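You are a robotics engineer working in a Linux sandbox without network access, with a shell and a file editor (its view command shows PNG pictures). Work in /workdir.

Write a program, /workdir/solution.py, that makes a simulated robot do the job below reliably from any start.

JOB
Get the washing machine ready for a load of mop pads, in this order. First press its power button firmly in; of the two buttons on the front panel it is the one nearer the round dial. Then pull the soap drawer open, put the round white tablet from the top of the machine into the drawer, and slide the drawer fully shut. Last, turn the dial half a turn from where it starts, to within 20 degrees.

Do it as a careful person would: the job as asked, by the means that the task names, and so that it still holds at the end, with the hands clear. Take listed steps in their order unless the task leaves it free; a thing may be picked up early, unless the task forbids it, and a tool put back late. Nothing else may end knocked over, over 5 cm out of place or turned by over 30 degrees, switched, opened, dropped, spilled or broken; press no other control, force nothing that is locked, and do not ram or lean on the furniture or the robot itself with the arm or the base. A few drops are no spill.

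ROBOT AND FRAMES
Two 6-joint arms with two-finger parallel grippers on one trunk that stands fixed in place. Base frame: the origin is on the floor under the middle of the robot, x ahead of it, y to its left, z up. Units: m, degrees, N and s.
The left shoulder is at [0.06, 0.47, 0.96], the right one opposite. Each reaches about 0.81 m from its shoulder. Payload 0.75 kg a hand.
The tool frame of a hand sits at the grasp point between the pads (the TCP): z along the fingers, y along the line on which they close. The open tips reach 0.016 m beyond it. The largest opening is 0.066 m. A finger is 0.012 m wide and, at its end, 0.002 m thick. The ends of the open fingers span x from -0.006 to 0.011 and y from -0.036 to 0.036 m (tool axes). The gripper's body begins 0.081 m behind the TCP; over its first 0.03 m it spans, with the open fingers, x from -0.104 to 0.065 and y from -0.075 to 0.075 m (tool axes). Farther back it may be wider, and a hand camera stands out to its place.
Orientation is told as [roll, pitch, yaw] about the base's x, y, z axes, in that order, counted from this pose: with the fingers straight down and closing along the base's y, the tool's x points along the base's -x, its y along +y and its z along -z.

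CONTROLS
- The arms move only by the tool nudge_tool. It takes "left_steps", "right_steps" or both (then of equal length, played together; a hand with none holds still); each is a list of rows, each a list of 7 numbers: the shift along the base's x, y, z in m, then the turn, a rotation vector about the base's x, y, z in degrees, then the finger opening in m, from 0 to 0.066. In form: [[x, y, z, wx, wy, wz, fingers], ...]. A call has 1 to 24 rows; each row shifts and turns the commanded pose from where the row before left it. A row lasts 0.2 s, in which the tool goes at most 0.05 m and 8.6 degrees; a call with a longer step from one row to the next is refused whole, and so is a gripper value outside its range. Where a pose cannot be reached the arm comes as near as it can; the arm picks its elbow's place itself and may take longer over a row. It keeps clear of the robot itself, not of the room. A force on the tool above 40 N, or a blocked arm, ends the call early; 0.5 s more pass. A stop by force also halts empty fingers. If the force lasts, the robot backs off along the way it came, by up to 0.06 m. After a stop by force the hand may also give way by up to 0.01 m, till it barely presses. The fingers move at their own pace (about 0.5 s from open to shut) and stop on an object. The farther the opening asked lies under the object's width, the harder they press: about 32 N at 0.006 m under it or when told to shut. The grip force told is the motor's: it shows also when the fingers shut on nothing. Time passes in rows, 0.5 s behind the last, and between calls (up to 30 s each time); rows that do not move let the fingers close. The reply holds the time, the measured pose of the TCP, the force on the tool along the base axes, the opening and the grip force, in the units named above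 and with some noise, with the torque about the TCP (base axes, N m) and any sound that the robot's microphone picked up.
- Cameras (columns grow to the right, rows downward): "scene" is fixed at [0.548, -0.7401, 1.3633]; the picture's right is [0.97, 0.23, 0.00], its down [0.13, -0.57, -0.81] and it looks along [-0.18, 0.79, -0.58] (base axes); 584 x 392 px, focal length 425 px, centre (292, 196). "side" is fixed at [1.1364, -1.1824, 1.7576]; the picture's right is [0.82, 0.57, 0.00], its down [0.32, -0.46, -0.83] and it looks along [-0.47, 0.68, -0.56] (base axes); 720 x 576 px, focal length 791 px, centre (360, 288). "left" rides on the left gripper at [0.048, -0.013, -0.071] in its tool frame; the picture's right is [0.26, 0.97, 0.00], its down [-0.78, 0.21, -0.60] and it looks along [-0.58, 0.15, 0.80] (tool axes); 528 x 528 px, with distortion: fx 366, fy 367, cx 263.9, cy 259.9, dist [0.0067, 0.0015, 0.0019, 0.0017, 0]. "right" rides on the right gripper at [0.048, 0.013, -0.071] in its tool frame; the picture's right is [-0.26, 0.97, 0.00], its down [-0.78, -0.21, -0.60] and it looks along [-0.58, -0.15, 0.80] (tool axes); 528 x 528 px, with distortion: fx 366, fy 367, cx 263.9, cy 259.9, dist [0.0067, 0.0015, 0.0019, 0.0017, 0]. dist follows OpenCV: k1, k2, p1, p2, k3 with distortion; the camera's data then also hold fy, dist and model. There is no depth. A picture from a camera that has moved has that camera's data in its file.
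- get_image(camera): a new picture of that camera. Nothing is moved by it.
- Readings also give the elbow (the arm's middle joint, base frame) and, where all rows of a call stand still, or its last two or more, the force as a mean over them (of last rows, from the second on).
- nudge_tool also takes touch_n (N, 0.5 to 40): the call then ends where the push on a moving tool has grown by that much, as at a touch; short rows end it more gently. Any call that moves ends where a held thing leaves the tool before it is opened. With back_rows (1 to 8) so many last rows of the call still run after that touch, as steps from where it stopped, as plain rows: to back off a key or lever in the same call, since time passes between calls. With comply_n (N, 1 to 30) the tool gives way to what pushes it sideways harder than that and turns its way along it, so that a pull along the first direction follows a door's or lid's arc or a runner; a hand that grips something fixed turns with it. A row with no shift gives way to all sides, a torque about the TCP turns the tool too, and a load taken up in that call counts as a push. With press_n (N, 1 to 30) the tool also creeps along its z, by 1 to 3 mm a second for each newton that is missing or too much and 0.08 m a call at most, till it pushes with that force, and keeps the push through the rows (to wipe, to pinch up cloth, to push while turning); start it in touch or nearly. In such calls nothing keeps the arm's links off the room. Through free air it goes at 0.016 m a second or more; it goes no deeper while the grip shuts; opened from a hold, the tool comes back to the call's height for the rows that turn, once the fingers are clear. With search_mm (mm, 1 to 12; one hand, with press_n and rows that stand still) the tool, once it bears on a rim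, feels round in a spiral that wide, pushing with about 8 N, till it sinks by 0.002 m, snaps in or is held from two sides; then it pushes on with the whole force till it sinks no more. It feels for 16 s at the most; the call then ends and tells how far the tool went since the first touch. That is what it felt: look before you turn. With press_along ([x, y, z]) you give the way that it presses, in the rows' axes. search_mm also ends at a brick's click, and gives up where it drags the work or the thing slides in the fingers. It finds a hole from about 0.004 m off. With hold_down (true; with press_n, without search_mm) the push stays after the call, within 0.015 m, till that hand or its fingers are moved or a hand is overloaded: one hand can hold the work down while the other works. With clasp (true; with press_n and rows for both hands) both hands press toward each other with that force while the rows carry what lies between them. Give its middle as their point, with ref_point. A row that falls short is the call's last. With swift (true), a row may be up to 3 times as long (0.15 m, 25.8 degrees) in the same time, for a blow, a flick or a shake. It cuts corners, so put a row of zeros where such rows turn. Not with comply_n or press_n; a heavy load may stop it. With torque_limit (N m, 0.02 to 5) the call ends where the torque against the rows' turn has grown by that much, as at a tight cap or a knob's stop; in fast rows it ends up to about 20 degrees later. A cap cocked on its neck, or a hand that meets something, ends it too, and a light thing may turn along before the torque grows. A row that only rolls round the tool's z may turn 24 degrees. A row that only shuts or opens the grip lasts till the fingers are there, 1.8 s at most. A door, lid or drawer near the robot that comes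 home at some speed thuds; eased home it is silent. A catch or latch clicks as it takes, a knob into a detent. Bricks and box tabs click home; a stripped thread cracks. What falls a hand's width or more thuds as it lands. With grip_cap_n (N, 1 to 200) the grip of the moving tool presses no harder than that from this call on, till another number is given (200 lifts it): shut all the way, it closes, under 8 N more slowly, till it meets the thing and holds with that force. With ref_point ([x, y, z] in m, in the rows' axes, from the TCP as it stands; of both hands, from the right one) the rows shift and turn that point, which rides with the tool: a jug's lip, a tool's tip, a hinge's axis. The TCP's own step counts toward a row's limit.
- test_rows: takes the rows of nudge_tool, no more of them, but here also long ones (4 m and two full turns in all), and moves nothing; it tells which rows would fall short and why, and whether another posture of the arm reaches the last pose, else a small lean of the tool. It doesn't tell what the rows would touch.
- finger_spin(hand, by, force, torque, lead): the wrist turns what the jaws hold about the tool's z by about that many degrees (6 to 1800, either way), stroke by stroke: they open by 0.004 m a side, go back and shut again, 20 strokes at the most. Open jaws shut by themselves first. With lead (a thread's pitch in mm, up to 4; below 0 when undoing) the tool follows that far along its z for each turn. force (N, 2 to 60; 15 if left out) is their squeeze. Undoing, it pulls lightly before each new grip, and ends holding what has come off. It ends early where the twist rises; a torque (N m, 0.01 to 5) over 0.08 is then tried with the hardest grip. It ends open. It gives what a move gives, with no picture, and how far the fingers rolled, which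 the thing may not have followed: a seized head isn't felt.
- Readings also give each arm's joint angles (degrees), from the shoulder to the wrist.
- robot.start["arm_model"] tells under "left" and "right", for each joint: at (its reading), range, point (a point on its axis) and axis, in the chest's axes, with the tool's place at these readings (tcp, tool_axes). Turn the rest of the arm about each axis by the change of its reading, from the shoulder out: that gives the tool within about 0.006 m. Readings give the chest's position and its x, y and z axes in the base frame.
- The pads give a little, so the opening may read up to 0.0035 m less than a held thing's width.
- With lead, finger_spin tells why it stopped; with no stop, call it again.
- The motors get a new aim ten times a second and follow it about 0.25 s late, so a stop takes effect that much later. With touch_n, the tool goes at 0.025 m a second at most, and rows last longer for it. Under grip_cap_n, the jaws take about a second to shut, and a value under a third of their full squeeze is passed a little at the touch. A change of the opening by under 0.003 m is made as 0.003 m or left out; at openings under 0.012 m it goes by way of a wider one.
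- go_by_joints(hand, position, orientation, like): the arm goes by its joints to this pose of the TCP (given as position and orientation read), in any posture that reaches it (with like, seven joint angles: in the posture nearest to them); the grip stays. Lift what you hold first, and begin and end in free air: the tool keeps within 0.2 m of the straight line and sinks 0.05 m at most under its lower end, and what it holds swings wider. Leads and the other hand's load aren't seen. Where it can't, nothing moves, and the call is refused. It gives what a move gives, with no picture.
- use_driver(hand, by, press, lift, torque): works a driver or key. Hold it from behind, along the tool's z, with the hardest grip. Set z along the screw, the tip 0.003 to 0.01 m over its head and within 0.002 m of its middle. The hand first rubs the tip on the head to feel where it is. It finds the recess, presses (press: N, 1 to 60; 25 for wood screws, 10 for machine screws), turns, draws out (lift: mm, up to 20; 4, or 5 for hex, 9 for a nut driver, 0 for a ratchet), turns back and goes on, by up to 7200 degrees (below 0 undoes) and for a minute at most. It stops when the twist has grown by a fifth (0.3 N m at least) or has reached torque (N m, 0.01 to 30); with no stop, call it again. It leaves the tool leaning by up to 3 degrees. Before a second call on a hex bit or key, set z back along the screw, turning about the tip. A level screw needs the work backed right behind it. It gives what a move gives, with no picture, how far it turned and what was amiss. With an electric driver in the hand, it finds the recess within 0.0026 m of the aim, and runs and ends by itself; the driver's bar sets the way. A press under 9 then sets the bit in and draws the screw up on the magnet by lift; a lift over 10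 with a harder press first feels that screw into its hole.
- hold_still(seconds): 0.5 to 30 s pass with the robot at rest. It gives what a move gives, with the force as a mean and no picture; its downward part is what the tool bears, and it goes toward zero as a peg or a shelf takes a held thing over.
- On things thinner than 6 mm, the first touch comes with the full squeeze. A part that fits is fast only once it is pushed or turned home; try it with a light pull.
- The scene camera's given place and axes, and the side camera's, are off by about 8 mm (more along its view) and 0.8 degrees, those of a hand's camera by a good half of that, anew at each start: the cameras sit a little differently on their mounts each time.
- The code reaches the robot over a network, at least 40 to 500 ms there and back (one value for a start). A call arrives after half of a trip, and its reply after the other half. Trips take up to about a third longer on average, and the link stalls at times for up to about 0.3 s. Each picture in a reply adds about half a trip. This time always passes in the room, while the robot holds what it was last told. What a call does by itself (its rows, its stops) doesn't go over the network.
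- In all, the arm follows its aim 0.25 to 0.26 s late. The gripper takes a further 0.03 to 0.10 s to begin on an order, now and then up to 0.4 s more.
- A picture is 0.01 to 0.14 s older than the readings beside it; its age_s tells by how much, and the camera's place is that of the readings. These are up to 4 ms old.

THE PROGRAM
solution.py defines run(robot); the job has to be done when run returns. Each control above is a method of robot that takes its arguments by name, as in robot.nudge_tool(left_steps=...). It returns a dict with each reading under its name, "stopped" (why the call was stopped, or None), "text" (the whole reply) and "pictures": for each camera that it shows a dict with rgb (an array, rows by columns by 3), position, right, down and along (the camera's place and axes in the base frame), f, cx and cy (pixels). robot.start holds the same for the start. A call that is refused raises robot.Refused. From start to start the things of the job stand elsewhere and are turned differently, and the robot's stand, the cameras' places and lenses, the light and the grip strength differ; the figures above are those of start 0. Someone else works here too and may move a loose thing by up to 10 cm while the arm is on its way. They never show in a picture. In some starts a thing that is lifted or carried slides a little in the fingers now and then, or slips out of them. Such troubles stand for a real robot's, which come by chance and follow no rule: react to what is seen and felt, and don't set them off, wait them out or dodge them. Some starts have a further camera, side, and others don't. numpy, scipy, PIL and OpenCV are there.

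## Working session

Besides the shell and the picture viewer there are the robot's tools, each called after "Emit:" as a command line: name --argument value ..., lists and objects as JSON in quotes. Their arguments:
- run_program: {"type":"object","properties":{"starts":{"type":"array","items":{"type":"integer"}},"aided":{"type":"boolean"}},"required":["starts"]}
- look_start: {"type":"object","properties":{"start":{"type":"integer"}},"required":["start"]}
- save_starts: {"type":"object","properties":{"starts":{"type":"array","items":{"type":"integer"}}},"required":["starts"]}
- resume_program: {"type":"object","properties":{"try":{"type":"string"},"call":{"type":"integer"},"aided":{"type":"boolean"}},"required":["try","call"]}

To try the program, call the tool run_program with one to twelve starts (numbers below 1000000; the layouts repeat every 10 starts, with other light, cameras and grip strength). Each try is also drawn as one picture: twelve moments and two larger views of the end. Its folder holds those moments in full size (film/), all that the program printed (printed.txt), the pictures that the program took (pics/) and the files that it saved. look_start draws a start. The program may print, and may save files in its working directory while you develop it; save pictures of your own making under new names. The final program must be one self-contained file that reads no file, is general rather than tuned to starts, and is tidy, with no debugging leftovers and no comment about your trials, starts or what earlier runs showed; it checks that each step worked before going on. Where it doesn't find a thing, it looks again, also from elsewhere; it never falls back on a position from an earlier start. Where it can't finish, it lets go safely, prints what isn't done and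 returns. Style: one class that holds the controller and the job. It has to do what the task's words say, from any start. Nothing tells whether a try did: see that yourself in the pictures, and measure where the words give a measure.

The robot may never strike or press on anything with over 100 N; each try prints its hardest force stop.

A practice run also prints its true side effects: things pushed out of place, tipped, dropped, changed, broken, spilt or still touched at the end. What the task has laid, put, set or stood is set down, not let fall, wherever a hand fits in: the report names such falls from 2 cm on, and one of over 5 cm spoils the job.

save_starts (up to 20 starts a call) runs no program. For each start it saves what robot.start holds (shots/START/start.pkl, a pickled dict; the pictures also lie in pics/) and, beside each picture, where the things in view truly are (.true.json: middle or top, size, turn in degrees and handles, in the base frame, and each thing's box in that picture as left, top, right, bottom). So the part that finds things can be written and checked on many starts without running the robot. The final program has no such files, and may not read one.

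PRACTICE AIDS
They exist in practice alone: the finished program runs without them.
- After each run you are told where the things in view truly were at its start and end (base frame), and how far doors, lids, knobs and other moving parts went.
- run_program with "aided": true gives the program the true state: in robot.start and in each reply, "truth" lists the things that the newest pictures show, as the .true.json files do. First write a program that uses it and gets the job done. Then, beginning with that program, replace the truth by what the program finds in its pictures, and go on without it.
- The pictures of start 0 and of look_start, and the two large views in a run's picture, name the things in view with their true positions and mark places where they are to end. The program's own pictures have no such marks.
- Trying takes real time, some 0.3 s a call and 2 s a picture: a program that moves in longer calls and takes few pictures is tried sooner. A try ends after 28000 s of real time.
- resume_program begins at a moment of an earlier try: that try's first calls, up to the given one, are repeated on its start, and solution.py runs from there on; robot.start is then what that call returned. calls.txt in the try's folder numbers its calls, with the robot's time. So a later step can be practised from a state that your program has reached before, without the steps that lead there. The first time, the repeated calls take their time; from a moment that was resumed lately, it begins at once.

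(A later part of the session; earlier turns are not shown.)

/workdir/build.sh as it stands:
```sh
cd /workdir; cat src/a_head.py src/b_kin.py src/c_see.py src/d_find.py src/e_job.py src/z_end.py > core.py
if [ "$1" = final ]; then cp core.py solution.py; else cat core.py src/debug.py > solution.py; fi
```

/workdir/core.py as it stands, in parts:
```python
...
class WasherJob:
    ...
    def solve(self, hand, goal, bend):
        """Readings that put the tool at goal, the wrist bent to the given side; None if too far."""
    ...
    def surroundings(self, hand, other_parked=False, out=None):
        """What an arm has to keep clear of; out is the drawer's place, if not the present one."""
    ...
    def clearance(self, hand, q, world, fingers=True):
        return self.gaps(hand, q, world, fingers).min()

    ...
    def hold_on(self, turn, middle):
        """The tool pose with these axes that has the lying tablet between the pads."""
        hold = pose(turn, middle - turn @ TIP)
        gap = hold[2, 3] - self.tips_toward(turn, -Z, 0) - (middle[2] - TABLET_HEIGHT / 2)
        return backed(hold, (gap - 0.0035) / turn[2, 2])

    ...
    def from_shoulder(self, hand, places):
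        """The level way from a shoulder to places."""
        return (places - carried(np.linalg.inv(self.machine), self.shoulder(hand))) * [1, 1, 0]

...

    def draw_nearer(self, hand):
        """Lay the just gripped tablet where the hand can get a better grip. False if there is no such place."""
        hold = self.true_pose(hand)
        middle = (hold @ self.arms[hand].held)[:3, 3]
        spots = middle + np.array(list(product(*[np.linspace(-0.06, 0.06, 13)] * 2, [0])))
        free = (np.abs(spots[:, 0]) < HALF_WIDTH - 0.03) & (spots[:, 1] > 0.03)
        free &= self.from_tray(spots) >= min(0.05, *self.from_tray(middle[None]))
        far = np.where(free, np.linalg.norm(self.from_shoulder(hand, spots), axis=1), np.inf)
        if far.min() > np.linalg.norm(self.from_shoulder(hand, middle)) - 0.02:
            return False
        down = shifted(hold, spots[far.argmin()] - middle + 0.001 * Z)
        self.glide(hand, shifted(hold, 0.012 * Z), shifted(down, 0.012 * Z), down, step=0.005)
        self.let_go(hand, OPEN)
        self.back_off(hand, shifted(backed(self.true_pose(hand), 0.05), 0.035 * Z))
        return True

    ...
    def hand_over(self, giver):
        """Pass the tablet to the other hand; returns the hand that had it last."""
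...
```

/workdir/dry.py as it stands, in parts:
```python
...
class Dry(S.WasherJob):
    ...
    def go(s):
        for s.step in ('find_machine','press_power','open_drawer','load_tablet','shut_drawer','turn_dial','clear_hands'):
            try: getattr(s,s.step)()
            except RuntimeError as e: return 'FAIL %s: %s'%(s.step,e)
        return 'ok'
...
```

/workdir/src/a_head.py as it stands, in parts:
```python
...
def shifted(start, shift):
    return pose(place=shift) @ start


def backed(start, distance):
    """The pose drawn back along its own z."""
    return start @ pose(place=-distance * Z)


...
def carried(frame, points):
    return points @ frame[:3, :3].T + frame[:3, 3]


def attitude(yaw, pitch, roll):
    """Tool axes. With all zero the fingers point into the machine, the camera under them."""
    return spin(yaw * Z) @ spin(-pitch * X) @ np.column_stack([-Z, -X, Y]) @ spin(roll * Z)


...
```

```bash
cd /workdir && cat t_reach.py && cat src/resume.py && cat dry.py && cat ed.py
```

```text
from dry import *
for R in np.arange(.74,.805,.004):
    j=Dry((.609,-.091,-45),(0,.06),None,0)
    for a in j.arms.values(): a.error[:]=0
    t=carried(np.linalg.inv(j.machine),np.array([.06,-.47,.86])+R*np.array([np.cos(.5),np.sin(.5),0]))
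    p=j.plan_pick('right',t)
    print('%.3f'%R,t[:2],None if p is None else 'pitch %.0f z %.1f ease %.2f q %s'%(np.degrees(-np.arcsin(p.path[2][2,2])),p.path[2][2,3]*1000,p.ease,p.q[2].round(1)))


def resumed(robot, drawer):
    spy = _Spy(robot)
    pics = {}
    for c in ("scene", "right", "left", "side"):
        r = robot.get_image(camera=c); pics[c] = r["pictures"][c]
    spy.start = dict(robot.start, pictures=pics)
    spy.start.setdefault("chest position", [0, 0, 0.96])
    j = WasherJob(spy); j.drawer = drawer
    j.find_machine()
    return j


def finish():
    open("log.txt", "w").write("\n".join(_LOG) + "\n")
    pickle.dump(_SNAP, open("snap.pkl", "wb"))
"""Kinematic dry run of the whole job with perfect perception: tests the planners."""
import sys,time,pickle,numpy as np,core as S
from core import *
from types import SimpleNamespace as Bag
np.set_printoptions(precision=3,suppress=True,linewidth=200)
D=pickle.load(open('/workdir/shots/0/start.pkl','rb'))
class Refused(Exception): pass
class Dry(S.WasherJob):
    def __init__(s,stand,tab,tray,seed):
        st={k:v for k,v in D.items() if k!='pictures'}; st['pictures']={}
        super().__init__(Bag(start=st,Refused=Refused)); s.reading=dict(st,stopped=None,text='')
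        r=s.r=np.random.default_rng(seed); s.random=np.random.default_rng(seed+1)
        s.machine=s.stand(*stand); s.T=np.r_[tab,0.86]; s.tray=tray; s.out=0; s.dial=0; s.on=False; s.hold={h:None for h in HANDS}
        s.low=9; s.notes=[]; s.calls=0; s.nstrokes=0; s.worst=0; s.vias=0; s.where='lid'
        for h in HANDS:
            s.arms[h].error=r.normal(size=9)*np.array([.4,.4,.5,2.2,2,2.5,.003,.005,.003]); s.put(h,s.joints(h))
    def put(s,h,q):
        before=s.true_pose(h)
        s.reading[h+'_joint angles']=np.insert(q,2,0); T=s.forward(h,q); s.reading[h+'_position']=T[:3,3]
        s.reading[h+'_orientation']=Rotation.from_matrix(T[:3,:3]@FINGERS_DOWN).as_euler('xyz',degrees=True)
        now=s.true_pose(h)
        if s.hold[h]=='handle': s.out+=before[1,3]-now[1,3]
        if s.hold[h]=='dial': s.dial+=difference(before,now)[1]
        if s.hold[h]=='tablet': s.T=carried(now@np.linalg.inv(before),s.T)
    def send(s,h,aims):
        s.calls+=1
        for a in aims:
            q=a+np.mean(s.lag(h,a),axis=0)
            if ((q<JOINT_LOW-1)|(q>JOINT_HIGH+1)).any(): s.notes.append('limit %s %s'%(s.step,q.round(0)))
        return True
    def glide(s,h,*goals,step=.015,free=True):
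        q,here=s.joints(h),s.true_pose(h); bend=np.sign(q[4]); qs=[]
        for g in goals:
            for t in line(here,g,step,5):
                w=s.solve(h,t,bend)
                if w is None or np.abs(w-q).max()>45: s.notes.append('glide fails in '+s.step); return False
                q=w; qs.append(q)
            here=g
        s.calls+=1
        for q in qs:
            if ((q<JOINT_LOW)|(q>JOINT_HIGH)).any(): s.notes.append('limit %s %s'%(s.step,q.round(0))); return False
            s.put(h,q)
        return True
    def go_by_joints(s,h,goal):
        s.calls+=1; s.put(h,goal+s.r.normal(size=6)*.3); return True
    def route(s,h,goal,direct=True):
        t=time.time(); w=super().route(h,goal,direct); s.worst=max(s.worst,time.time()-t); s.vias=max(s.vias,len(w)); return w
    def grip(s,h,o):
        s.arms[h].opening=o; p=s.true_pose(h)[:3,3]
        if s.hold[h]=='tablet' and s.T[2]<.8: s.T[2]=.751
        s.hold[h]=None; w=o
        if o==0:
            if np.linalg.norm(p-s.T)<.025: s.hold[h],w='tablet',.038
            elif np.linalg.norm(p-DIAL)<.02: s.hold[h],w='dial',.051; s.nstrokes+=1
            elif abs(p[2]-HANDLE_Z)<.01 and p[0]<-.1 and abs(p[1]+s.out+.02)<.02: s.hold[h],w='handle',.022
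        s.reading[h+'_gripper_width']=w; return w
    def press(s,h,touch,beyond):
        s.settle(h,shifted(touch,-.012*Y)); ok=s.glide(h,shifted(touch,.005*Y))
        if ok and touch[0,3]>0: s.on=True
        elif ok: s.out=0
    def find_machine(s): s.survey_lid(0)
    def survey_lid(s,v): s.tablet=s.T.copy() if s.T[2]>.8 else None
    def view(s,c,p=None): return None
    def find_grain(s,*a): pass
    def register(s,v): return True
    def spot_tablet(s,v,floor,*a): return s.T.copy() if abs(s.T[2]-floor-.01)<.02 else None
    def measure_tablet(s,*a): return Bag(middle=s.T.copy(),score=1)
    def measure_drawer(s,v): return s.out
    def display_is_lit(s,v): return s.on
    def pointer_angle(s,v): return s.dial+s.r.normal()*3
    def go(s):
        for s.step in ('find_machine','press_power','open_drawer','load_tablet','shut_drawer','turn_dial','clear_hands'):
            try: getattr(s,s.step)()
            except RuntimeError as e: return 'FAIL %s: %s'%(s.step,e)
        return 'ok'
def one(a):
    stand,tab,tray,seed=a; j=Dry(stand,tab,tray,seed); t=time.time(); r=j.go()
    return r,'%s tab%s seed %d: %s strokes %d calls %d route %.1fs vias %d cpu %.0f %s'%(np.array(stand),np.array(tab),seed,r,j.nstrokes,j.calls,j.worst,j.vias,time.time()-t,sorted(set(j.notes))[:3] or '')
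if __name__=='__main__':
    from multiprocessing import Pool
    A,B,C=(.573,-.127,-45),(.609,-.091,-45),(.666,-.045,-90)
    lay=[(A,(-.212,.117)),(A,(.134,.048)),(B,(.056,.022)),(A,(.074,.037)),(A,(.017,.021)),(B,(-.146,.148)),(A,(-.137,.337)),(A,(-.256,.067)),(C,(.17,.025)),(A,(-.19,.175))]
    n,move=int(sys.argv[1]),float(sys.argv[2]); r=np.random.default_rng(int(sys.argv[3])); jobs=[]
    for k in range(n):
        st,tab=lay[k%10] if len(sys.argv)<5 else lay[int(sys.argv[4])]
        a=r.random()*6.283; tab=np.clip(np.array(tab)+move*np.array([np.cos(a),np.sin(a)]),(-.275,.022),(.275,.5))
        jobs.append((tuple(np.array(st)+r.normal(size=3)*[.005,.005,.5]),tab,None,k))
    res=Pool(2).map(one,jobs,1)
    for ok,line_ in res:
        if ok!='ok' or '[\'' in line_ or n<=10: print(line_)
    print(sum(ok=='ok' for ok,_ in res),'of',n)
def sub(p,a,b,n=1):
    p='src/'+p; s=open(p).read(); assert a in s,(p,a); open(p,'w').write(s.replace(a,b) if n==0 else s.replace(a,b,n))
def between(p,a,b,new):
    p='src/'+p; s=open(p).read(); i=s.index(a); k=s.index(b,i) if b else len(s); open(p,'w').write(s[:i]+new+s[k:])
```

```bash
cd /workdir && cat src/c_see.py src/d_find.py
```

```text
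    # ---- Fitting edges to pictures ----

    @staticmethod
    def edge(start, end, dark, face, flank=(0, 0, 0), slack=0.001, spacing=0.004):
        """Points along a straight edge that is darker toward dark.

        It shows when face is turned to the camera or, given a flank, when just one of them is.
        """
        start, end = np.array(start, float), np.array(end, float)
        count = int(np.linalg.norm(end - start) / spacing) + 1
        places = start + np.outer((np.arange(count) + 0.5) / count, end - start)
        return np.c_[places, np.tile(np.r_[(end - start) / count, dark, face, flank, slack], (count, 1))]

    @staticmethod
    def ring(middle, face, radius, slack, count, lean=0.0):
        """Points along a round edge that is darker inside; with lean, its face slopes outward."""
        first = np.cross(face, [0.6, 0.48, 0.64])
        out = np.array([spin(face * 360 * k / count) @ first for k in range(count)]) / np.linalg.norm(first)
        return np.c_[middle + radius * out, np.cross(face, out) * 2 * np.pi * radius / count,
                     -out, (1 - lean) * face + lean * out, 0 * out, np.full(count, slack)]

    @staticmethod
    def model(parts, solids=()):
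        """Edges joined into one model; solids are boxes (low and high corner) that may hide them."""
        table = np.vstack(parts)
        return Bag(places=table[:, :3], along=table[:, 3:6], dark=table[:, 6:9], face=table[:, 9:12],
                   flank=table[:, 12:15], slack=table[:, 15], solids=np.reshape(solids, (-1, 2, 3)),
                   part=np.repeat(np.arange(len(parts)), [len(part) for part in parts]))

    def finger_model(self, width):
        """The outline of the fingers' ends, in the tool's frame."""
        parts = []
        for side in (-1, 1):
            near, far = (np.array([x, side * width / 2, TIP[2]]) for x in (0.0078, -0.0021))
            outer, inner = np.array([0.199, side * 0.442, -1]), np.array([-0.352, side * 0.096, -1])
            corner = near + [0, side * 0.0015, 0]
            for start, end, dark in ((near - 0.001 * X, far + 0.001 * X, -Z),
                                     (corner + 0.002 * outer, corner + 0.025 * outer, -X),
                                     (far + 0.002 * inner, far + 0.045 * inner, side * Y)):
                parts.append(self.edge(start, end, dark, -Z, slack=0.0003, spacing=0.001))
        return self.model(parts)

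    def drawer_edges(self, out, across=False):
        """The drawer's edges when it is that far out; with across, only those that tell how far."""
        edge, low = self.edge, HANDLE_Z - HANDLE_HEIGHT / 2
        parts = [edge(*((x, HANDLE_Y - out, low) for x in HANDLE_X), -Z, -Y)]
        if out < 0.015:
            parts += [edge(*((x, PANEL_Y - out, z) for x in DRAWER_X), dark, -Y, slack=0.0012)
                      for z, dark in ((PANEL_TOP, Z), (PANEL_LOW, -Z))]
            return parts + [edge(*((DRAWER_X[1], PANEL_Y - out, z) for z in (0.733, 0.821)), X, -Y)]
        parts += [edge(*((x, y - out, DRAWER_TOP) for x in DRAWER_X), dark, Z) for y, dark in zip(DRAWER_Y, (-Y, Y))]
        for wall, side in product(() if across else TUB_WALLS, (-1, 1)):
            ends = ((wall + side * 0.0015, y, TUB_RIM) for y in (0.03 - out, min(-0.001, 0.17 - out)))
            parts.append(edge(*ends, side * X, Z))
        return parts

    @staticmethod
    def solids(out):
        """Boxes just inside the body, door, dial and the drawer's front, tub and handle."""
        return [(-0.297, 0.009, 0, 0.297, 0.549, 0.847),
                (-0.19, -0.045, 0.32, 0.19, 0, 0.57), (-0.12, -0.045, 0.25, 0.12, 0, 0.635),
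                (-0.02, -0.018, 0.756, 0.02, 0, 0.796),
                (-0.294, 0.007 - out, 0.732, -0.083, 0.014 - out, 0.822),
                (-0.271, 0.006 - out, 0.74, -0.101, 0.02, 0.809),
                (-0.241, -0.022 - out, 0.748, -0.131, 0.006 - out, 0.763)]

    def machine_model(self):
        """The edges of the display, lid, body, panel, door, dial and drawer."""
        edge, half, parts = self.edge, HALF_WIDTH, []
        lid = [(x, y, LID) for x, y in ((-0.2988, 0.0068), (0.2988, 0.0068), (0.2988, DEPTH), (-0.2988, DEPTH))]
        for k, outward in enumerate((-Y, X, Y, -X)):
            parts.append(edge(DISPLAY[k - 4], DISPLAY[k - 3], (Z, -X, -Z, X)[k], -Y, slack=0.0004, spacing=0.002))
            parts.append(edge(lid[k - 4], lid[k - 3], outward + Z, outward, Z, slack=0.0015))
        for side in (-1, 1):
            x, flank = side * half, side * X
            parts += [edge((x, 0.0015, 0.03), (x, 0.0015, 0.72), flank - Y, -Y, flank, 0.0015, 0.006),
                      edge((x, DEPTH, 0.03), (x, DEPTH, 0.82), flank + Y, Y, flank, 0.003, 0.016),
                      edge((x, 0, 0.022), (x, DEPTH, 0.022), -Z, flank, slack=0.004, spacing=0.016)]
        parts.append(edge((-half, 0, 0.022), (half, 0, 0.022), -Z, -Y, slack=0.004, spacing=0.016))
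        left = -0.29 if self.drawer < 0.015 else -0.07
        for start, y, z, dark in ((-0.07, PANEL_Y, PANEL_TOP, Z), (-0.07, PANEL_Y, PANEL_LOW, -Z),
                                  (left, 0.0068, LID_LOW, -Z), (left, 0.0015, BODY_TOP, Z)):
            parts.append(edge((start, y, z), (0.29, y, z), dark, -Y, slack=0.0012))
        parts += [edge((PANEL_LEFT, PANEL_Y, 0.733), (PANEL_LEFT, PANEL_Y, 0.821), -X, -Y),
                  self.ring((0, 0.0026, 0.4432), -Y, 0.23, 0.001, 240, lean=0.7),
                  self.ring(DIAL + 0.0005 * Y, -Y, DIAL_CAP_RADIUS, 0.0005, 50)]
        return self.model(parts + self.drawer_edges(self.drawer), self.solids(self.drawer))

    @staticmethod
    def pixels(view, points):
        """Where points given in the camera's own frame lie in its picture."""
        return points[..., :2] / np.maximum(points[..., 2:], 1e-3) * view.focus + view.centre

    @staticmethod
    def find_edges(view, shade):
        """Give the view its gradients and, for each direction, the distance to such an edge."""
        view.slope = np.dstack([cv2.Sobel(shade, cv2.CV_32F, 1, 0), cv2.Sobel(shade, cv2.CV_32F, 0, 1)]) / 8
        smooth = cv2.GaussianBlur(view.slope, (0, 0), 0.9) * (40 / view.faint)
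        edges = cv2.Canny(*cv2.split(smooth.astype(np.int16)), 43, 72, L2gradient=True) > 0
        heading = np.arctan2(-smooth[..., 1], -smooth[..., 0]) * DIRECTIONS / (2 * np.pi)
        view.distance = np.zeros((DIRECTIONS, *edges.shape), np.uint8)
        for k in range(DIRECTIONS):
            alike = np.abs((heading - k + DIRECTIONS / 2) % DIRECTIONS - DIRECTIONS / 2) < 0.9
            _, labels, stats, _ = cv2.connectedComponentsWithStats((edges & alike & view.free).astype(np.uint8))
            stray = stats[:, cv2.CC_STAT_AREA] < 7
            stray[0] = True
            view.distance[k] = cv2.distanceTransform(stray[labels].astype(np.uint8), cv2.DIST_L2, 3).clip(0, 255)

    def sight(self, view, model, camera, margin=0):
        """The model's points in sight: their numbers, pixels, normals, lengths and weights."""
        rays = camera[:3, 3] - model.places
        local = -rays @ camera[:3, :3]
        at, size = self.pixels(view, local), np.array(view.free.shape[::-1])
        facing = (model.face * rays).sum(1) / np.linalg.norm(rays, axis=1)
        seen = np.where(model.flank.any(1), (facing > 0) != ((model.flank * rays).sum(1) > 0), facing > 0.15)
        seen &= (local[:, 2] > 0.02) & ((at > 3 - margin) & (at < size - 4 + margin)).all(1)
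        which = np.flatnonzero(seen)
        if not margin:
            which = which[view.free[at[which, 1].astype(int), at[which, 0].astype(int)]]
        for solid in model.solids:
            cuts = (solid[:, None] - model.places[which]) / (rays[which] + 1e-9)
            which = which[np.maximum(cuts.min(0).max(1), 0) > np.minimum(cuts.max(0).min(1), 1)]
        local, at = local[which], at[which]
        along = self.pixels(view, local + model.along[which] @ camera[:3, :3]) - at
        length = np.linalg.norm(along, axis=1) + 1e-9
        normal = along[:, ::-1] * [-1, 1] / length[:, None]
        darkward = self.pixels(view, local + 1e-4 * model.dark[which] @ camera[:3, :3]) - at
        normal *= np.sign((darkward * normal).sum(1))[:, None]
        part = model.part[which]
        weight = length / np.sqrt(25 * np.maximum(25, np.bincount(part, length, 1)[part]))
        return Bag(which=which, at=at, local=local, normal=normal, length=length, weight=weight)

    def probes(self, view, model, camera, margin, count=220):
        """An even sample of the points in sight, with the direction of each one's edge."""
        seen = self.sight(view, model, camera, margin)
        if len(seen.which) < 10:
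            return None
        total = np.cumsum(seen.weight * np.minimum(1, 0.0015 / model.slack[seen.which]) ** 0.5)
        picks = np.searchsorted(total, np.linspace(0, total[-1], count + 2)[1:-1])
        heading = np.arctan2(seen.normal[picks, 1], seen.normal[picks, 0]) * DIRECTIONS / (2 * np.pi)
        return Bag(places=model.places[seen.which[picks]], total=total[-1],
                   direction=np.round(heading).astype(int) % DIRECTIONS)

    def agreement(self, view, probes, turns, places, tolerance):
        """How near the probes lie to edges, from 0 to 1, for each of many camera poses."""
        at = np.round(self.pixels(view, (probes.places - places[:, None]) @ turns)).astype(int)
        inside = np.clip(at, 0, np.array(view.free.shape[::-1]) - 1)
        columns, rows = inside[..., 0], inside[..., 1]
        nearness = 1 / (1 + (view.distance[probes.direction, rows, columns] * (2 / tolerance)) ** 2)
        return np.where((inside == at).all(-1) & view.free[rows, columns], nearness, 0.3).mean(1)

    def search(self, view, model, doubt):
        """Likely offsets of the camera from its believed pose, by an evolving random search."""
        probes = self.probes(view, model, view.pose, 40)
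        if probes is None:
            return []
        spread, firmness = np.linalg.cholesky(doubt).T, np.linalg.inv(doubt)
        tries, found = self.random.normal(size=(4000, 6)) @ spread * 1.1, []
        for stage, tolerance in enumerate((24, 16, 11, 8, 5, 3.5, 3.5)):
            turns = Rotation.from_rotvec(tries[:, :3], degrees=True).as_matrix() @ view.pose[:3, :3]
            worth = self.agreement(view, probes, turns, view.pose[:3, 3] + tries[:, 3:], tolerance)
            best = tries[np.argsort(0.004 * (tries @ firmness * tries).sum(1) - worth)[:60]]
            found.append(best[0])
            a, b, c = best[self.random.integers(0, 60, (3, 1200))]
            tries = np.vstack([best, a + 0.35 * (b - c) * self.random.normal(size=(1200, 1))
                               + self.random.normal(size=(1200, 6)) @ spread * 0.25 * 0.7 ** stage])
        return found[2::2]

    @staticmethod
    def nearest_edge(view, seen, reach):
        """For each point, how far along its normal the picture's edge lies, and if there is one."""
        steps = np.arange(-reach - 1, reach + 2.0)
        tangent = seen.normal[:, ::-1] * [-1, 1]
        slope = 0
        for aside in (-2, 0, 2):
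            at = (seen.at + aside * tangent)[:, None] + steps[:, None] * seen.normal[:, None]
            slope = slope + cv2.remap(view.slope, at.astype(np.float32), None, cv2.INTER_LINEAR) / 3
        fall, askew = -(slope * seen.normal[:, None]).sum(2), np.abs((slope * tangent[:, None]).sum(2))
        before, here, after = fall[:, :-2], fall[:, 1:-1], fall[:, 2:]
        peak = (here >= before) & (here > after) & (here > view.faint) & (askew[:, 1:-1] < 0.45 * here)
        worth = peak * np.sqrt(np.abs(here)) * np.exp(-(steps[1:-1] / reach) ** 2)
        best = np.arange(len(worth)), worth.argmax(1)
        bend = np.minimum(before[best] - 2 * here[best] + after[best], -1e-9)
        return steps[1:-1][best[1]] + np.clip((before[best] - after[best]) / bend / 2, -0.5, 0.5), worth[best] > 0

    def refine(self, view, model, doubt, change):
        """Robust least squares for the camera's offset, starting from change."""
        firmness = np.linalg.inv(doubt)
        for reach in (7, 5, 4, 3, 3):
            camera = offset(view.pose, change)
            seen = self.sight(view, model, camera)
            if len(seen.which) < 8:
                return None
            miss, found = self.nearest_edge(view, seen, reach)
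            depth, across = seen.local[:, 2:], seen.normal * view.focus
            inward = (across * seen.local[:, :2]).sum(1, keepdims=True) / depth
            pull = np.c_[across, -inward] / depth @ camera[:3, :3].T
            effect = np.c_[np.radians(np.cross(pull, model.places[seen.which] - camera[:3, 3])), -pull]
            scatter = np.hypot(model.slack[seen.which] * view.focus[0] / depth[:, 0], 0.5)
            step = np.zeros(6)
            for _ in range(4):
                stray = (miss - effect @ step) / np.maximum(1.2 * scatter, 0.3 * reach)
                weight = found * seen.weight / scatter ** 2 / (1 + stray ** 2)
                left = np.linalg.inv(effect.T * weight @ effect + firmness)
                step = left @ (effect.T * weight @ miss - firmness @ change)
            change, miss = change + step, miss - effect @ step
        good = found & (np.abs(miss) < np.maximum(2 * scatter, 1.5))
        share = seen.weight @ good / seen.weight.sum()
        return Bag(change=change, doubt=left, share=share, length=seen.length @ good, amount=seen.weight.sum(),
                   worth=share - 0.004 * change @ firmness @ change)

    def fit(self, view, model, doubt):
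        """The camera's offset that brings the model's edges onto the picture's, or None."""
        fits = [self.refine(view, model, doubt, start) for start in [np.zeros(6)] + self.search(view, model, doubt)]
        return max(filter(None, fits), key=lambda fit: fit.worth, default=None)

    # ---- Looking ----

    @staticmethod
    def develop(picture):
        """A picture without its distortion, with the camera's given pose in the base frame."""
        focus, centre = (picture["f"], picture.get("fy", picture["f"])), (picture["cx"], picture["cy"])
        lens = np.array([[focus[0], 0, centre[0]], [0, focus[1], centre[1]], [0, 0, 1]])
        rgb = np.ascontiguousarray(picture["rgb"], np.uint8)
        if "dist" in picture:
            maps = cv2.initUndistortRectifyMap(lens, np.array(picture["dist"], float), None, lens,
                                               rgb.shape[1::-1], cv2.CV_32F)
            rgb = cv2.remap(rgb, *maps, cv2.INTER_LINEAR, borderMode=cv2.BORDER_REPLICATE)
        axes = Rotation.from_matrix(np.column_stack([picture[axis] for axis in ("right", "down", "along")]))
        logs = np.log(cv2.GaussianBlur(rgb.astype(np.float32), (0, 0), 1) + 25)
        return Bag(rgb=rgb, focus=np.array(focus), centre=np.array(centre), free=np.ones(rgb.shape[:2], bool),
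                   given=pose(axes.as_matrix(), picture["position"]), faint=0.01,
                   light=logs.mean(2), white=1.8 * logs[..., 2] - 0.8 * logs[..., 0])
< truncated lines 234-275 >
...      """Covariance of a camera's pose and, for a hand's, how the arm's errors shift it."""
        if view.camera not in HANDS:
            return np.diag(np.repeat([0.6, 0.007], 3) ** 2), None
        arm = self.arms[view.camera]
        effect = np.column_stack([difference(view.pose, self.camera_pose(view, arm.error + step)) / 1e-4
                                  for step in 1e-4 * np.eye(9)])
        return effect @ arm.doubt @ effect.T + np.diag(np.repeat([0.15, 0.0005], 3) ** 2), effect

    def register(self, view):
        """Fit the machine to a view, put its pose right and learn the arm's error from it."""
        doubt, effect = self.camera_doubt(view)
        fit = self.fit(view, self.machine_model(), doubt)
        if fit is None or fit.share < 0.45 or fit.length < 200:
            return False
        view.pose = offset(view.pose, fit.change)
        if effect is not None:
            arm = self.arms[view.camera]
            gain = arm.doubt @ effect.T @ np.linalg.inv(doubt)
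            arm.error = arm.error + gain @ fit.change
            arm.doubt = arm.doubt - gain @ (doubt - fit.doubt) @ gain.T
        return True


    def look(self, hand):
        """A registered picture from a hand, which steps back to look again if need be."""
        arm = self.arms[hand]
        for retreat in (0.03, 0.04, 0):
            view = self.view(hand)
            if self.register(view):
                return view
            arm.doubt = arm.doubt + np.diag((ARM_ERROR / 2) ** 2)
            if self.register(view):
                return view
            self.glide(hand, shifted(backed(self.true_pose(hand), retreat), retreat / 2 * Z))
        raise RuntimeError(f"the {hand} camera does not recognise the machine")

    def look_at(self, favourite, point, what, distances=(0.22, 0.3), pitches=(60, 75, 90)):
        """Take a hand, the favourite if it suits, to where its camera has a point in clear view, and look."""
        options, lens, ray = [], np.array([0.048, 0, -0.071]), np.array([-0.42, 0, 1])
        for yaw, pitch, roll, distance in product(range(-120, 121, 20), pitches, (0, -70, 70, -130, 130), distances):
            turn = attitude(yaw, pitch, 0) @ spin(roll * ray / np.linalg.norm(ray))
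            place = point - turn @ (lens + distance * ray)
            if place[2] > LID + 0.06 or place[1] < -self.drawer - 0.08:
                cost = abs(yaw) / 300 + abs(roll) / 200 + distance
                options += [Bag(hand=hand, path=[pose(turn, place)], cost=cost + 0.3 * (hand != favourite))
                            for hand in HANDS]
        plan = self.choose(options, f"a view of {what}", fingers=True)
        self.go_to(plan)
        return self.look(plan.hand)

    def all_views(self):
        return [self.view(camera) for camera in self.robot.start["pictures"]]

    # ---- Finding things ----

    @staticmethod
    def stand(x, y, yaw):
        return pose(spin(yaw * Z), (x, y, 0))

    def rough_stands(self, views):
        """The likeliest few places (x, y, yaw) of the machine in the base frame."""
        model = self.machine_model()
        for name in ("places", "along", "dark", "face", "flank", "slack", "part"):
            setattr(model, name, getattr(model, name)[::4])
        model.along, model.solids = model.along * 4, model.solids[:1]

        def best_near(middle, steps, tolerance):
            stands = middle + steps
            back = Rotation.from_euler("z", -stands[:, 2:], degrees=True).as_matrix()
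            worth = np.zeros(len(stands))
            for view in views:
                probes = self.probes(view, model, np.linalg.inv(self.stand(*middle)) @ view.given, 30, 90)
                if probes:
                    places = (back @ (view.given[:3, 3] - stands * [1, 1, 0])[..., None])[..., 0]
                    loose = tolerance * (2.5 if view.camera in HANDS else 1)
                    nearness = self.agreement(view, probes, back @ view.given[:3, :3], places, loose)
                    worth += probes.total * (nearness - 0.3)
            return worth.max(), stands[worth.argmax()]

        cell = np.array(list(product((-2, -1, 0, 1, 2), (-2, -1, 0, 1, 2), (-1, 0, 1)))) * [0.02, 0.02, 4]
        found = [best_near(np.array(middle), cell, 16) for middle in
                 product(np.arange(0.4, 0.85, 0.1), np.arange(-0.4, 0.45, 0.1), range(-174, 0, 12))]
        found = sorted(found, key=lambda item: -item[0])[:30]
        found = [best_near(best_near(middle, cell / 2, 11)[1], cell / 4, 8) for _, middle in found]
        stands = []
        for _, middle in sorted(found, key=lambda item: -item[0]):
            if all((np.abs(middle - other) > [0.04, 0.04, 6]).any() for other in stands):
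                stands.append(middle)
        return stands[:3]

    def fit_stand(self, views, stand):
        """Improve a place of the machine from all views; returns how well it fits, and the place."""
        model = self.machine_model()
        for _ in range(2):
            firmness, pull, matched, total = np.diag([1, 1, 1e-3]), np.zeros(3), 0, 1e-9
            for view in views:
                self.machine = self.stand(*stand)
                view.pose = self.camera_pose(view)
                doubt = self.camera_doubt(view)[0]
                fit = self.fit(view, model, doubt)
                if fit is None:
                    continue
                matched += fit.share * fit.amount
                total += fit.amount
                if fit.share > 0.45:
                    moved = [np.linalg.inv(self.stand(*(stand + step))) @ self.machine for step in 1e-4 * np.eye(3)]
                    effect = np.column_stack([difference(view.pose, move @ view.pose) / 1e-4 for move in moved])
                    gain = effect.T @ np.linalg.inv(doubt)
                    firmness += gain @ (doubt - fit.doubt) @ gain.T
                    pull += gain @ fit.change
            stand = stand + np.linalg.solve(firmness, pull)
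        return Bag(stand=stand, share=matched / total, worth=matched - 0.4 * total)

    def find_machine(self):
        """Place the machine from all cameras, and note the tray and the tablet on it."""
        pictures = self.robot.start["pictures"]
        for hand in HANDS:
            self.find_mount(hand, pictures[hand])
        views = [self.view(camera, picture) for camera, picture in pictures.items()]
        for swing in (20, -20, None):
            fits = [self.fit_stand(views, stand) for stand in self.rough_stands(views)]
            best = max(fits, key=lambda fit: fit.worth)
            self.machine = self.stand(*best.stand)
            if best.share > 0.65 and best.worth > 10:
                self.survey_lid(views)
                return
            if swing is None:
                raise RuntimeError("the machine was not found")
            for hand in HANDS:
                self.go_by_joints(hand, PARKED + [25 + swing, 0, 0, 0, -10, 25])
            views = self.all_views()

    @staticmethod
    def on_level(view, height, low, high):
        """Every third pixel that shows a level rectangle steeply enough: rows, columns and places."""
        rows, columns = (3 * index for index in np.nonzero(view.free[::3, ::3]))
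        rays = np.c_[(np.c_[columns, rows] - view.centre) / view.focus, np.ones(len(rows))] @ view.pose[:3, :3].T
        rays /= np.linalg.norm(rays, axis=1, keepdims=True)
        places = view.pose[:3, 3] + rays * (height - view.pose[2, 3]) / np.minimum(rays[:, 2:], -0.01)
        inside = (places[:, :2] > low).all(1) & (places[:, :2] < high).all(1)
        inside &= (rays[:, 2] < -0.25) & (view.pose[2, 3] > height)
        return rows[inside], columns[inside], places[inside]

    @staticmethod
    def find_grain(view, distance):
        """Give the view its fine edges, whatever their contrast: by doubled angle, and by direction."""
        def blur(image, width):
            return cv2.GaussianBlur(image, (0, 0), width * np.clip(0.25 / distance, 1, 2))

        fine = blur(view.light, 0.6) - blur(view.light, 3)
        dx, dy = cv2.Sobel(fine, cv2.CV_32F, 1, 0), cv2.Sobel(fine, cv2.CV_32F, 0, 1)
        energy = dx * dx + dy * dy
        usual = 0.3 * blur(energy, 1) + 0.7 * blur(energy, 3.5) + 0.3 * np.median(energy) + 1e-9
        view.grain = view.free[..., None] * np.dstack([
            blur(dx * dx - dy * dy, 1) / usual, blur(2 * dx * dy, 1) / usual, dx / usual ** 0.5, dy / usual ** 0.5])

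    def tablet_scores(self, view, middles, axis):
        """How well a view shows the tablet at each of many places: about 1 if clearly, 0.5 by chance.

        The outline is made of the near face's rim, the far face's visible arc and the two flanks.
        """
        rays = (view.pose[:3, 3] - middles)[:, None]
        height = (rays @ axis)[..., None]
        up, near = axis * np.sign(height), rays - height * axis
        reach = np.linalg.norm(near, axis=2, keepdims=True)
        near, side = near / reach, np.cross(up, near / reach)
        flank = np.arccos(np.minimum(1, TABLET_RADIUS / reach))
        angle = (np.r_[np.linspace(-np.pi, np.pi, 24, endpoint=False), np.zeros(17)][:, None]
                 + np.r_[np.zeros(24), np.linspace(-1, 1, 11), np.repeat([-1, 1], 3)][:, None] * flank)
        level = np.r_[np.full(24, 0.92), np.full(11, -0.92), [-0.6, 0, 0.6] * 2][:, None] * TABLET_HEIGHT / 2
        outward = np.cos(angle) * near + np.sin(angle) * side
        places = middles[:, None] + level * up + 0.97 * TABLET_RADIUS * outward
        along = np.cos(angle) * side - np.sin(angle) * near
        along[:, 35:] = up
        to_camera = np.linalg.inv(view.pose)
        at, ahead = (self.pixels(view, carried(to_camera, places + step * along)) for step in (0, 0.001))
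        u, v = np.moveaxis((ahead - at) / (np.linalg.norm(ahead - at, axis=2, keepdims=True) + 1e-9), 2, 0)
        grain = cv2.remap(view.grain, np.clip(at, -9, 1e4).astype(np.float32), None, cv2.INTER_LINEAR)
        aligned = (v * v - u * u) * grain[..., 0] - 2 * u * v * grain[..., 1]
        brighter_face = (v * grain[..., 2] - u * grain[..., 3])[:, 7:18]
        return 0.8 * aligned.mean(1) + 0.2 * brighter_face.mean(1)

    def measure_tablet(self, view, guess, axis, slack, count=200):
        """The place within about slack of a guess where a view shows the tablet best, and its score."""
        tries = guess + self.random.normal(size=(3 * count, 3)) * slack
        for stage in range(6):
            scores = self.tablet_scores(view, tries, axis)
            order = np.argsort(0.015 * (((tries - guess) / slack) ** 2).sum(1) - scores)[:15]
            best = Bag(middle=tries[order[0]], score=scores[order[0]], view=view)
            a, b, c = tries[order[self.random.integers(0, 15, (3, count))]]
            tries = np.vstack([tries[order], a + 0.5 * (b - c) * self.random.normal(size=(count, 1))
                               + self.random.normal(size=(count, 3)) * slack * 0.2 * 0.6 ** stage])
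        return best

    def spot_tablet(self, views, floor, low, high):
        """The middle of the tablet, lying on a floor between two corners; None if it is not seen."""
        found = []
        for view in views:
            places = self.on_level(view, floor + TABLET_HEIGHT / 2, low, high)[2]
            if not len(places):
                continue
            self.find_grain(view, view.pose[2, 3] - floor)
            scores = np.concatenate([self.tablet_scores(view, part, Z)
                                     for part in np.array_split(places, len(places) // 5000 + 1)])
            for _ in range(4):
                if scores.max() < 0.3:
                    break
                guess = places[scores.argmax()]
                found.append(self.measure_tablet(view, guess, Z, np.full(3, 0.003)))
                scores[np.linalg.norm(places - guess, axis=1) < 0.03] = 0
        found = [one for one in found if one.score > 0.55]
        groups = [[other for other in found if np.linalg.norm(other.middle - one.middle) < 0.022] for one in found]
        group = max(groups, key=lambda group: sum(one.score - 0.55 for one in group), default=[])
        if sum(one.score - 0.55 for one in group) < 0.22:
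            return None
        return max(group, key=lambda one: one.score / np.linalg.norm(one.view.pose[:3, 3] - one.middle)).middle

    def survey_lid(self, views):
        """Note where the teal tray and the tablet are on the lid."""
        teal = []
        for view in views:
            view.pose = self.camera_pose(view)
            if self.register(view):
                rgb = view.rgb.astype(float)
                tinted = (rgb[..., 1:].min(2) > 1.3 * rgb[..., 0] + 6).astype(np.uint8)
                tinted = cv2.morphologyEx(tinted, cv2.MORPH_OPEN, np.ones((5, 5)))
                rows, columns, places = self.on_level(view, LID + 0.02, *LID_CORNERS)
                teal += list(places[tinted[rows, columns] > 0, :2])
        if len(teal) > 20:
            self.tray = np.percentile(teal, [0.5, 99.5], axis=0) + [[-0.004], [0.004]]
        self.tablet = self.spot_tablet(views, LID, *LID_CORNERS)

    def measure_drawer(self, view):
        """How far the drawer is out in a registered picture, or None if it is not seen."""
        best, needed = None, 0.8
        for out in np.arange(0, 0.205, 0.002):
            model = self.model(self.drawer_edges(out, across=True), self.solids(out))
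            probes = self.probes(view, model, view.pose, 0)
            if probes:
                nearness = self.agreement(view, probes, view.pose[None, :3, :3], view.pose[None, :3, 3], 5)[0]
                if probes.total * (nearness - 0.3) > needed:
                    best, needed = out, probes.total * (nearness - 0.3)
        return best

    def display_is_lit(self, view):
        places = np.array([(x, 0, z) for x in np.arange(0.14, 0.27, 0.001) for z in np.arange(0.786, 0.806, 0.001)])
        red = self.colours(view, places)[1][:, 0]
        return len(red) > 200 and np.percentile(red, 97) > np.median(red) + 110

    def pointer_angle(self, view):
        """Where the dial's red mark points, clockwise from the top; None if it is not seen."""
        angles, radii = np.array(list(product(np.radians(np.arange(360)), np.arange(0.011, 0.022, 0.001)))).T
        places = DIAL - 0.001 * Y + radii[:, None] * np.c_[np.sin(angles), 0 * angles, np.cos(angles)]
        seen, rgb = self.colours(view, places)
        red = rgb[:, 0] > 2 * rgb[:, 1] + 8
        mean = np.exp(1j * angles[seen][red]).sum()
        return np.degrees(np.angle(mean)) if abs(mean) > max(25, 0.85 * red.sum()) else None

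    def colours(self, view, places):
        """Which of the places are in view, and their colours."""
        at = self.pixels(view, carried(np.linalg.inv(view.pose), places)).round().astype(int)
        seen = ((at >= 0) & (at < view.free.shape[::-1])).all(1)
        seen[seen] = view.free[at[seen, 1], at[seen, 0]]
        return seen, view.rgb[at[seen, 1], at[seen, 0]].astype(float)
```

```bash
cd /workdir && export OMP_NUM_THREADS=1 && sh build.sh && python t_reach.py && cat > t_far.py <<'EOF'
from dry import *
j=Dry((.609,-.091,-45),(0,.06),None,0)
for a in j.arms.values(): a.error[:]=0
for R in (.780,.784,.788,.792,.796):
    t=carried(np.linalg.inv(j.machine),np.array([.06,-.47,.86])+R*np.array([np.cos(.5),np.sin(.5),0]))
    x,y,_=j.from_shoulder('right',t); yaw=np.degrees(atan2(-x,y))
    w=j.surroundings('right',True)
    for pitch,lift in ((38,0),(34,0),(31,.003),(28,.007),(26,.01),(28,0),(22,0)):
      for roll in (0,180):
        hold=shifted(j.hold_on(attitude(yaw,pitch,roll),t),lift*Z)
        path=[shifted(backed(hold,0.05),0.035*Z),backed(hold,0.04),hold,shifted(hold,0.035*Z)]
        qs=[j.solve('right',p,1) for p in path]
        if any(q is None for q in qs): continue
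        print(R,pitch,lift,roll,'q1',[round(q[1]) for q in qs],'q2',[round(q[2]) for q in qs],'q4',[round(q[4]) for q in qs],'q5',round(qs[2][5]),'clear %.1f'%(1000*min(j.clearance('right',q,w,False) for q in qs)))
EOF
python t_far.py
```

```text
0.740 [0.088 0.054] pitch 34 z 869.1 ease 1.00 q [ 33.1  58.4  48.3 -41.6  24.6  50.1]
0.744 [0.089 0.058] pitch 34 z 869.1 ease 1.00 q [ 33.1  59.6  45.8 -39.8  25.5  48.1]
0.748 [0.09  0.062] pitch 34 z 869.1 ease 0.98 q [ 33.1  60.9  43.2 -38.1  26.6  46.2]
0.752 [0.092 0.065] pitch 31 z 871.6 ease 1.00 q [ 33.2  60.9  44.5 -45.5  23.8  53.3]
0.756 [0.093 0.069] pitch 28 z 868.1 ease 0.95 q [ 23.9  61.7  45.3  55.5  21.2 -63.1]
0.760 [0.094 0.073] pitch 28 z 868.1 ease 0.97 q [ 23.9  63.   42.6  52.7  22.  -60.1]
0.764 [0.095 0.077] pitch 22 z 866.9 ease 0.92 q [ 23.7  63.6  45.5  77.9  18.9 -84.9]
0.768 [0.096 0.081] pitch 22 z 866.9 ease 0.90 q [ 23.7  64.9  42.9  74.   19.2 -80.9]
0.772 [0.097 0.085] pitch 22 z 866.9 ease 0.66 q [ 23.7  66.3  40.   70.   19.6 -76.6]
0.776 [0.098 0.088] pitch 22 z 866.9 ease 0.42 q [ 23.8  67.9  36.8  65.8  20.2 -72.2]
0.780 [0.099 0.092] pitch 28 z 875.1 ease 0.16 q [28.6 67.2 32.9  0.  17.9 -0. ]
0.784 [0.101 0.096] None
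0.788 [0.102 0.1  ] None
0.792 [0.103 0.104] None
0.796 [0.104 0.108] None
0.800 [0.105 0.111] None
0.804 [0.106 0.115] None
0.78 34 0 180 q1 [50, 56, 72, 71] q2 [52, 50, 22, 17] q4 [21, 18, 30, 36] q5 180 clear 19.7
0.78 31 0.003 0 q1 [50, 55, 70, 68] q2 [55, 52, 26, 23] q4 [17, 14, 25, 30] q5 0 clear 10.8
0.78 31 0.003 180 q1 [49, 54, 68, 66] q2 [57, 54, 30, 29] q4 [15, 12, 22, 26] q5 180 clear 18.7
0.78 28 0.007 0 q1 [48, 54, 67, 65] q2 [59, 56, 33, 31] q4 [11, 8, 18, 22] q5 0 clear 9.1
0.78 28 0.007 180 q1 [48, 54, 66, 64] q2 [60, 57, 36, 35] q4 [10, 7, 16, 20] q5 -180 clear 17.7
0.78 26 0.01 0 q1 [48, 53, 66, 63] q2 [61, 58, 36, 35] q4 [7, 5, 14, 18] q5 0 clear 8.3
0.78 26 0.01 180 q1 [48, 53, 65, 62] q2 [62, 59, 38, 37] q4 [6, 4, 12, 16] q5 180 clear 17.0
0.78 28 0 0 q1 [49, 54, 68, 65] q2 [59, 56, 33, 32] q4 [10, 7, 17, 21] q5 0 clear 3.2
0.78 28 0 180 q1 [49, 54, 67, 64] q2 [60, 58, 36, 35] q4 [9, 6, 15, 19] q5 -180 clear 17.7
0.78 22 0 0 q1 [48, 54, 66, 63] q2 [65, 61, 41, 41] q4 [1, 4, 5, 9] q5 0 clear -4.9
0.78 22 0 180 q1 [49, 54, 66, 62] q2 [66, 62, 42, 42] q4 [2, 5, 4, 7] q5 180 clear 14.5
0.784 31 0.003 180 q1 [50, 56, 71, 69] q2 [55, 52, 25, 22] q4 [16, 13, 25, 30] q5 180 clear 14.9
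0.784 28 0.007 0 q1 [49, 55, 69, 67] q2 [57, 54, 28, 26] q4 [12, 9, 20, 25] q5 0 clear 7.6
0.784 28 0.007 180 q1 [49, 55, 68, 66] q2 [58, 55, 32, 30] q4 [11, 8, 18, 22] q5 180 clear 13.9
0.784 26 0.01 0 q1 [49, 54, 68, 65] q2 [59, 56, 32, 31] q4 [8, 6, 16, 20] q5 0 clear 6.7
0.784 26 0.01 180 q1 [49, 54, 67, 64] q2 [60, 57, 35, 34] q4 [7, 4, 14, 18] q5 180 clear 13.1
0.784 28 0 0 q1 [50, 55, 70, 67] q2 [57, 54, 29, 27] q4 [11, 8, 19, 24] q5 0 clear 1.2
0.784 28 0 180 q1 [50, 55, 69, 66] q2 [59, 56, 32, 31] q4 [10, 7, 17, 21] q5 180 clear 13.8
0.784 22 0 0 q1 [49, 55, 68, 64] q2 [63, 60, 37, 37] q4 [1, 3, 7, 10] q5 0 clear -8.4
0.784 22 0 180 q1 [49, 55, 67, 64] q2 [64, 61, 39, 39] q4 [2, 4, 6, 9] q5 180 clear 11.1
0.788 28 0.007 0 q1 [50, 56, 72, 71] q2 [55, 52, 22, 19] q4 [13, 10, 23, 28] q5 0 clear 6.6
0.788 28 0.007 180 q1 [50, 56, 71, 68] q2 [56, 53, 27, 25] q4 [12, 9, 20, 25] q5 180 clear 10.0
0.788 26 0.01 0 q1 [50, 55, 70, 68] q2 [57, 54, 28, 26] q4 [9, 7, 18, 22] q5 0 clear 5.6
0.788 26 0.01 180 q1 [49, 55, 69, 66] q2 [59, 55, 31, 30] q4 [8, 5, 16, 20] q5 180 clear 9.3
0.788 28 0 0 q1 [51, 57, 73, 71] q2 [55, 52, 22, 20] q4 [12, 10, 23, 27] q5 0 clear -0.2
0.788 28 0 180 q1 [51, 56, 71, 69] q2 [57, 54, 27, 26] q4 [11, 8, 20, 24] q5 180 clear 10.0
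0.788 22 0 0 q1 [50, 56, 69, 66] q2 [61, 58, 34, 34] q4 [0, 2, 9, 12] q5 0 clear -11.3
0.788 22 0 180 q1 [50, 56, 69, 65] q2 [63, 59, 36, 36] q4 [1, 3, 7, 11] q5 -180 clear 7.2
0.792 28 0.007 180 q1 [51, 57, 74, 73] q2 [54, 51, 20, 16] q4 [13, 10, 24, 29] q5 180 clear 6.2
0.792 26 0.01 0 q1 [51, 56, 73, 72] q2 [55, 52, 21, 17] q4 [10, 8, 22, 27] q5 0 clear 5.1
0.792 26 0.01 180 q1 [50, 56, 72, 69] q2 [57, 53, 26, 24] q4 [9, 6, 19, 23] q5 180 clear 5.5
0.792 28 0 180 q1 [52, 57, 75, 73] q2 [55, 51, 20, 17] q4 [12, 9, 23, 28] q5 180 clear 6.1
0.792 22 0 0 q1 [51, 57, 71, 68] q2 [60, 56, 30, 30] q4 [1, 1, 11, 14] q5 0 clear -13.0
0.792 22 0 180 q1 [51, 57, 71, 67] q2 [61, 57, 32, 32] q4 [0, 2, 9, 12] q5 180 clear 3.4
0.796 22 0 0 q1 [52, 58, 74, 71] q2 [58, 54, 24, 24] q4 [2, 0, 14, 17] q5 0 clear -13.0
0.796 22 0 180 q1 [52, 58, 73, 70] q2 [59, 55, 27, 28] q4 [1, 1, 12, 15] q5 180 clear -0.4
```

```bash
cd /workdir && export OMP_NUM_THREADS=1 && python - <<'EOF'
s=open('dry.py').read()
if 'draw_nearer' not in s:
    s=s.replace("    def go(s):","    def draw_nearer(s,h):\n        r=super().draw_nearer(h); s.info.append('draw %s'%r); return r\n    def hand_over(s,h):\n        s.info.append('handover'); return super().hand_over(h)\n    def go(s):")
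    s=s.replace("s.notes=[];","s.notes=[]; s.info=[];")
    s=s.replace("sorted(set(j.notes))[:3] or '')","(sorted(set(j.notes))[:3]+j.info) or '')")
    open('dry.py','w').write(s)
EOF
time python dry.py 10 0.0 1; time python dry.py 60 0.09 1
```

```text
[  0.577  -0.125 -45.652] tab[-0.212  0.117] seed 0: ok strokes 1 calls 60 route 0.8s vias 3 cpu 4 
[  0.575  -0.13  -44.709] tab[0.134 0.048] seed 1: ok strokes 1 calls 60 route 1.0s vias 3 cpu 3 
[  0.61   -0.091 -44.727] tab[0.056 0.022] seed 2: ok strokes 1 calls 61 route 0.2s vias 3 cpu 2 
[  0.572  -0.129 -44.701] tab[0.074 0.037] seed 3: ok strokes 1 calls 60 route 0.4s vias 3 cpu 2 
[  0.572  -0.131 -45.129] tab[0.017 0.022] seed 4: ok strokes 1 calls 59 route 0.8s vias 4 cpu 3 
[  0.608  -0.085 -44.497] tab[-0.146  0.148] seed 5: ok strokes 2 calls 71 route 0.8s vias 3 cpu 3 
[  0.564  -0.128 -45.211] tab[-0.137  0.337] seed 6: ok strokes 1 calls 64 route 0.8s vias 5 cpu 3 
[  0.574  -0.116 -45.556] tab[-0.256  0.067] seed 7: ok strokes 1 calls 61 route 1.2s vias 3 cpu 3 
[  0.676  -0.042 -89.668] tab[0.17  0.025] seed 8: ok strokes 10 calls 148 route 0.9s vias 3 cpu 23 ['handover']
[  0.565  -0.126 -44.945] tab[-0.19   0.175] seed 9: ok strokes 1 calls 59 route 0.7s vias 2 cpu 3 
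10 of 10
[  0.575  -0.13  -44.709] tab[0.1   0.131] seed 1: ok strokes 2 calls 75 route 0.9s vias 3 cpu 3 ['draw True']
[  0.572  -0.129 -44.701] tab[0.031 0.116] seed 3: ok strokes 1 calls 66 route 0.7s vias 3 cpu 2 ['draw True']
[  0.564  -0.128 -45.211] tab[-0.05   0.316] seed 6: ok strokes 1 calls 76 route 0.7s vias 5 cpu 2 ['draw True']
[  0.676  -0.042 -89.668] tab[0.185 0.022] seed 8: ok strokes 10 calls 148 route 1.0s vias 3 cpu 22 ['handover']
[  0.61   -0.096 -45.554] tab[-0.056  0.152] seed 15: ok strokes 1 calls 69 route 0.6s vias 3 cpu 2 ['draw True']
[  0.67   -0.044 -89.552] tab[0.09  0.067] seed 18: ok strokes 7 calls 133 route 0.4s vias 3 cpu 20 ['draw True', 'handover']
[  0.576  -0.13  -45.001] tab[0.217 0.083] seed 21: ok strokes 1 calls 69 route 0.8s vias 4 cpu 2 ['draw True']
[  0.611  -0.087 -44.872] tab[0.019 0.104] seed 22: ok strokes 1 calls 68 route 0.5s vias 4 cpu 2 ['draw True']
[  0.67   -0.045 -89.993] tab[0.177 0.022] seed 28: ok strokes 8 calls 135 route 0.7s vias 3 cpu 20 ['handover']
[  0.568  -0.133 -44.706] tab[0.073 0.114] seed 31: ok strokes 1 calls 68 route 0.3s vias 4 cpu 2 ['draw True']
[  0.606  -0.093 -44.734] tab[0.021 0.105] seed 32: ok strokes 1 calls 67 route 0.7s vias 3 cpu 2 ['draw True']
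[  0.661  -0.047 -89.186] tab[0.222 0.022] seed 38: ok strokes 8 calls 135 route 0.3s vias 3 cpu 18 ['handover']
[  0.608  -0.091 -44.946] tab[-0.001  0.091] seed 42: ok strokes 1 calls 68 route 1.4s vias 4 cpu 3 ['draw True']
[  0.652  -0.045 -90.809] tab[0.108 0.09 ] seed 48: ok strokes 5 calls 117 route 0.5s vias 3 cpu 13 ['draw True', 'handover']
[  0.613  -0.093 -45.068] tab[-0.09   0.219] seed 55: ok strokes 2 calls 79 route 0.8s vias 4 cpu 3 ['draw True']
[  0.57   -0.133 -44.741] tab[-0.051  0.363] seed 56: ok strokes 1 calls 70 route 1.0s vias 4 cpu 3 ['draw True']
[  0.656  -0.043 -89.87 ] tab[0.127 0.022] seed 58: ok strokes 6 calls 118 route 0.5s vias 4 cpu 15 ['handover']
60 of 60
real	0m33.994s
user	0m47.372s
sys	0m0.080s

real	2m11.473s
user	4m11.803s
sys	0m0.125s
```

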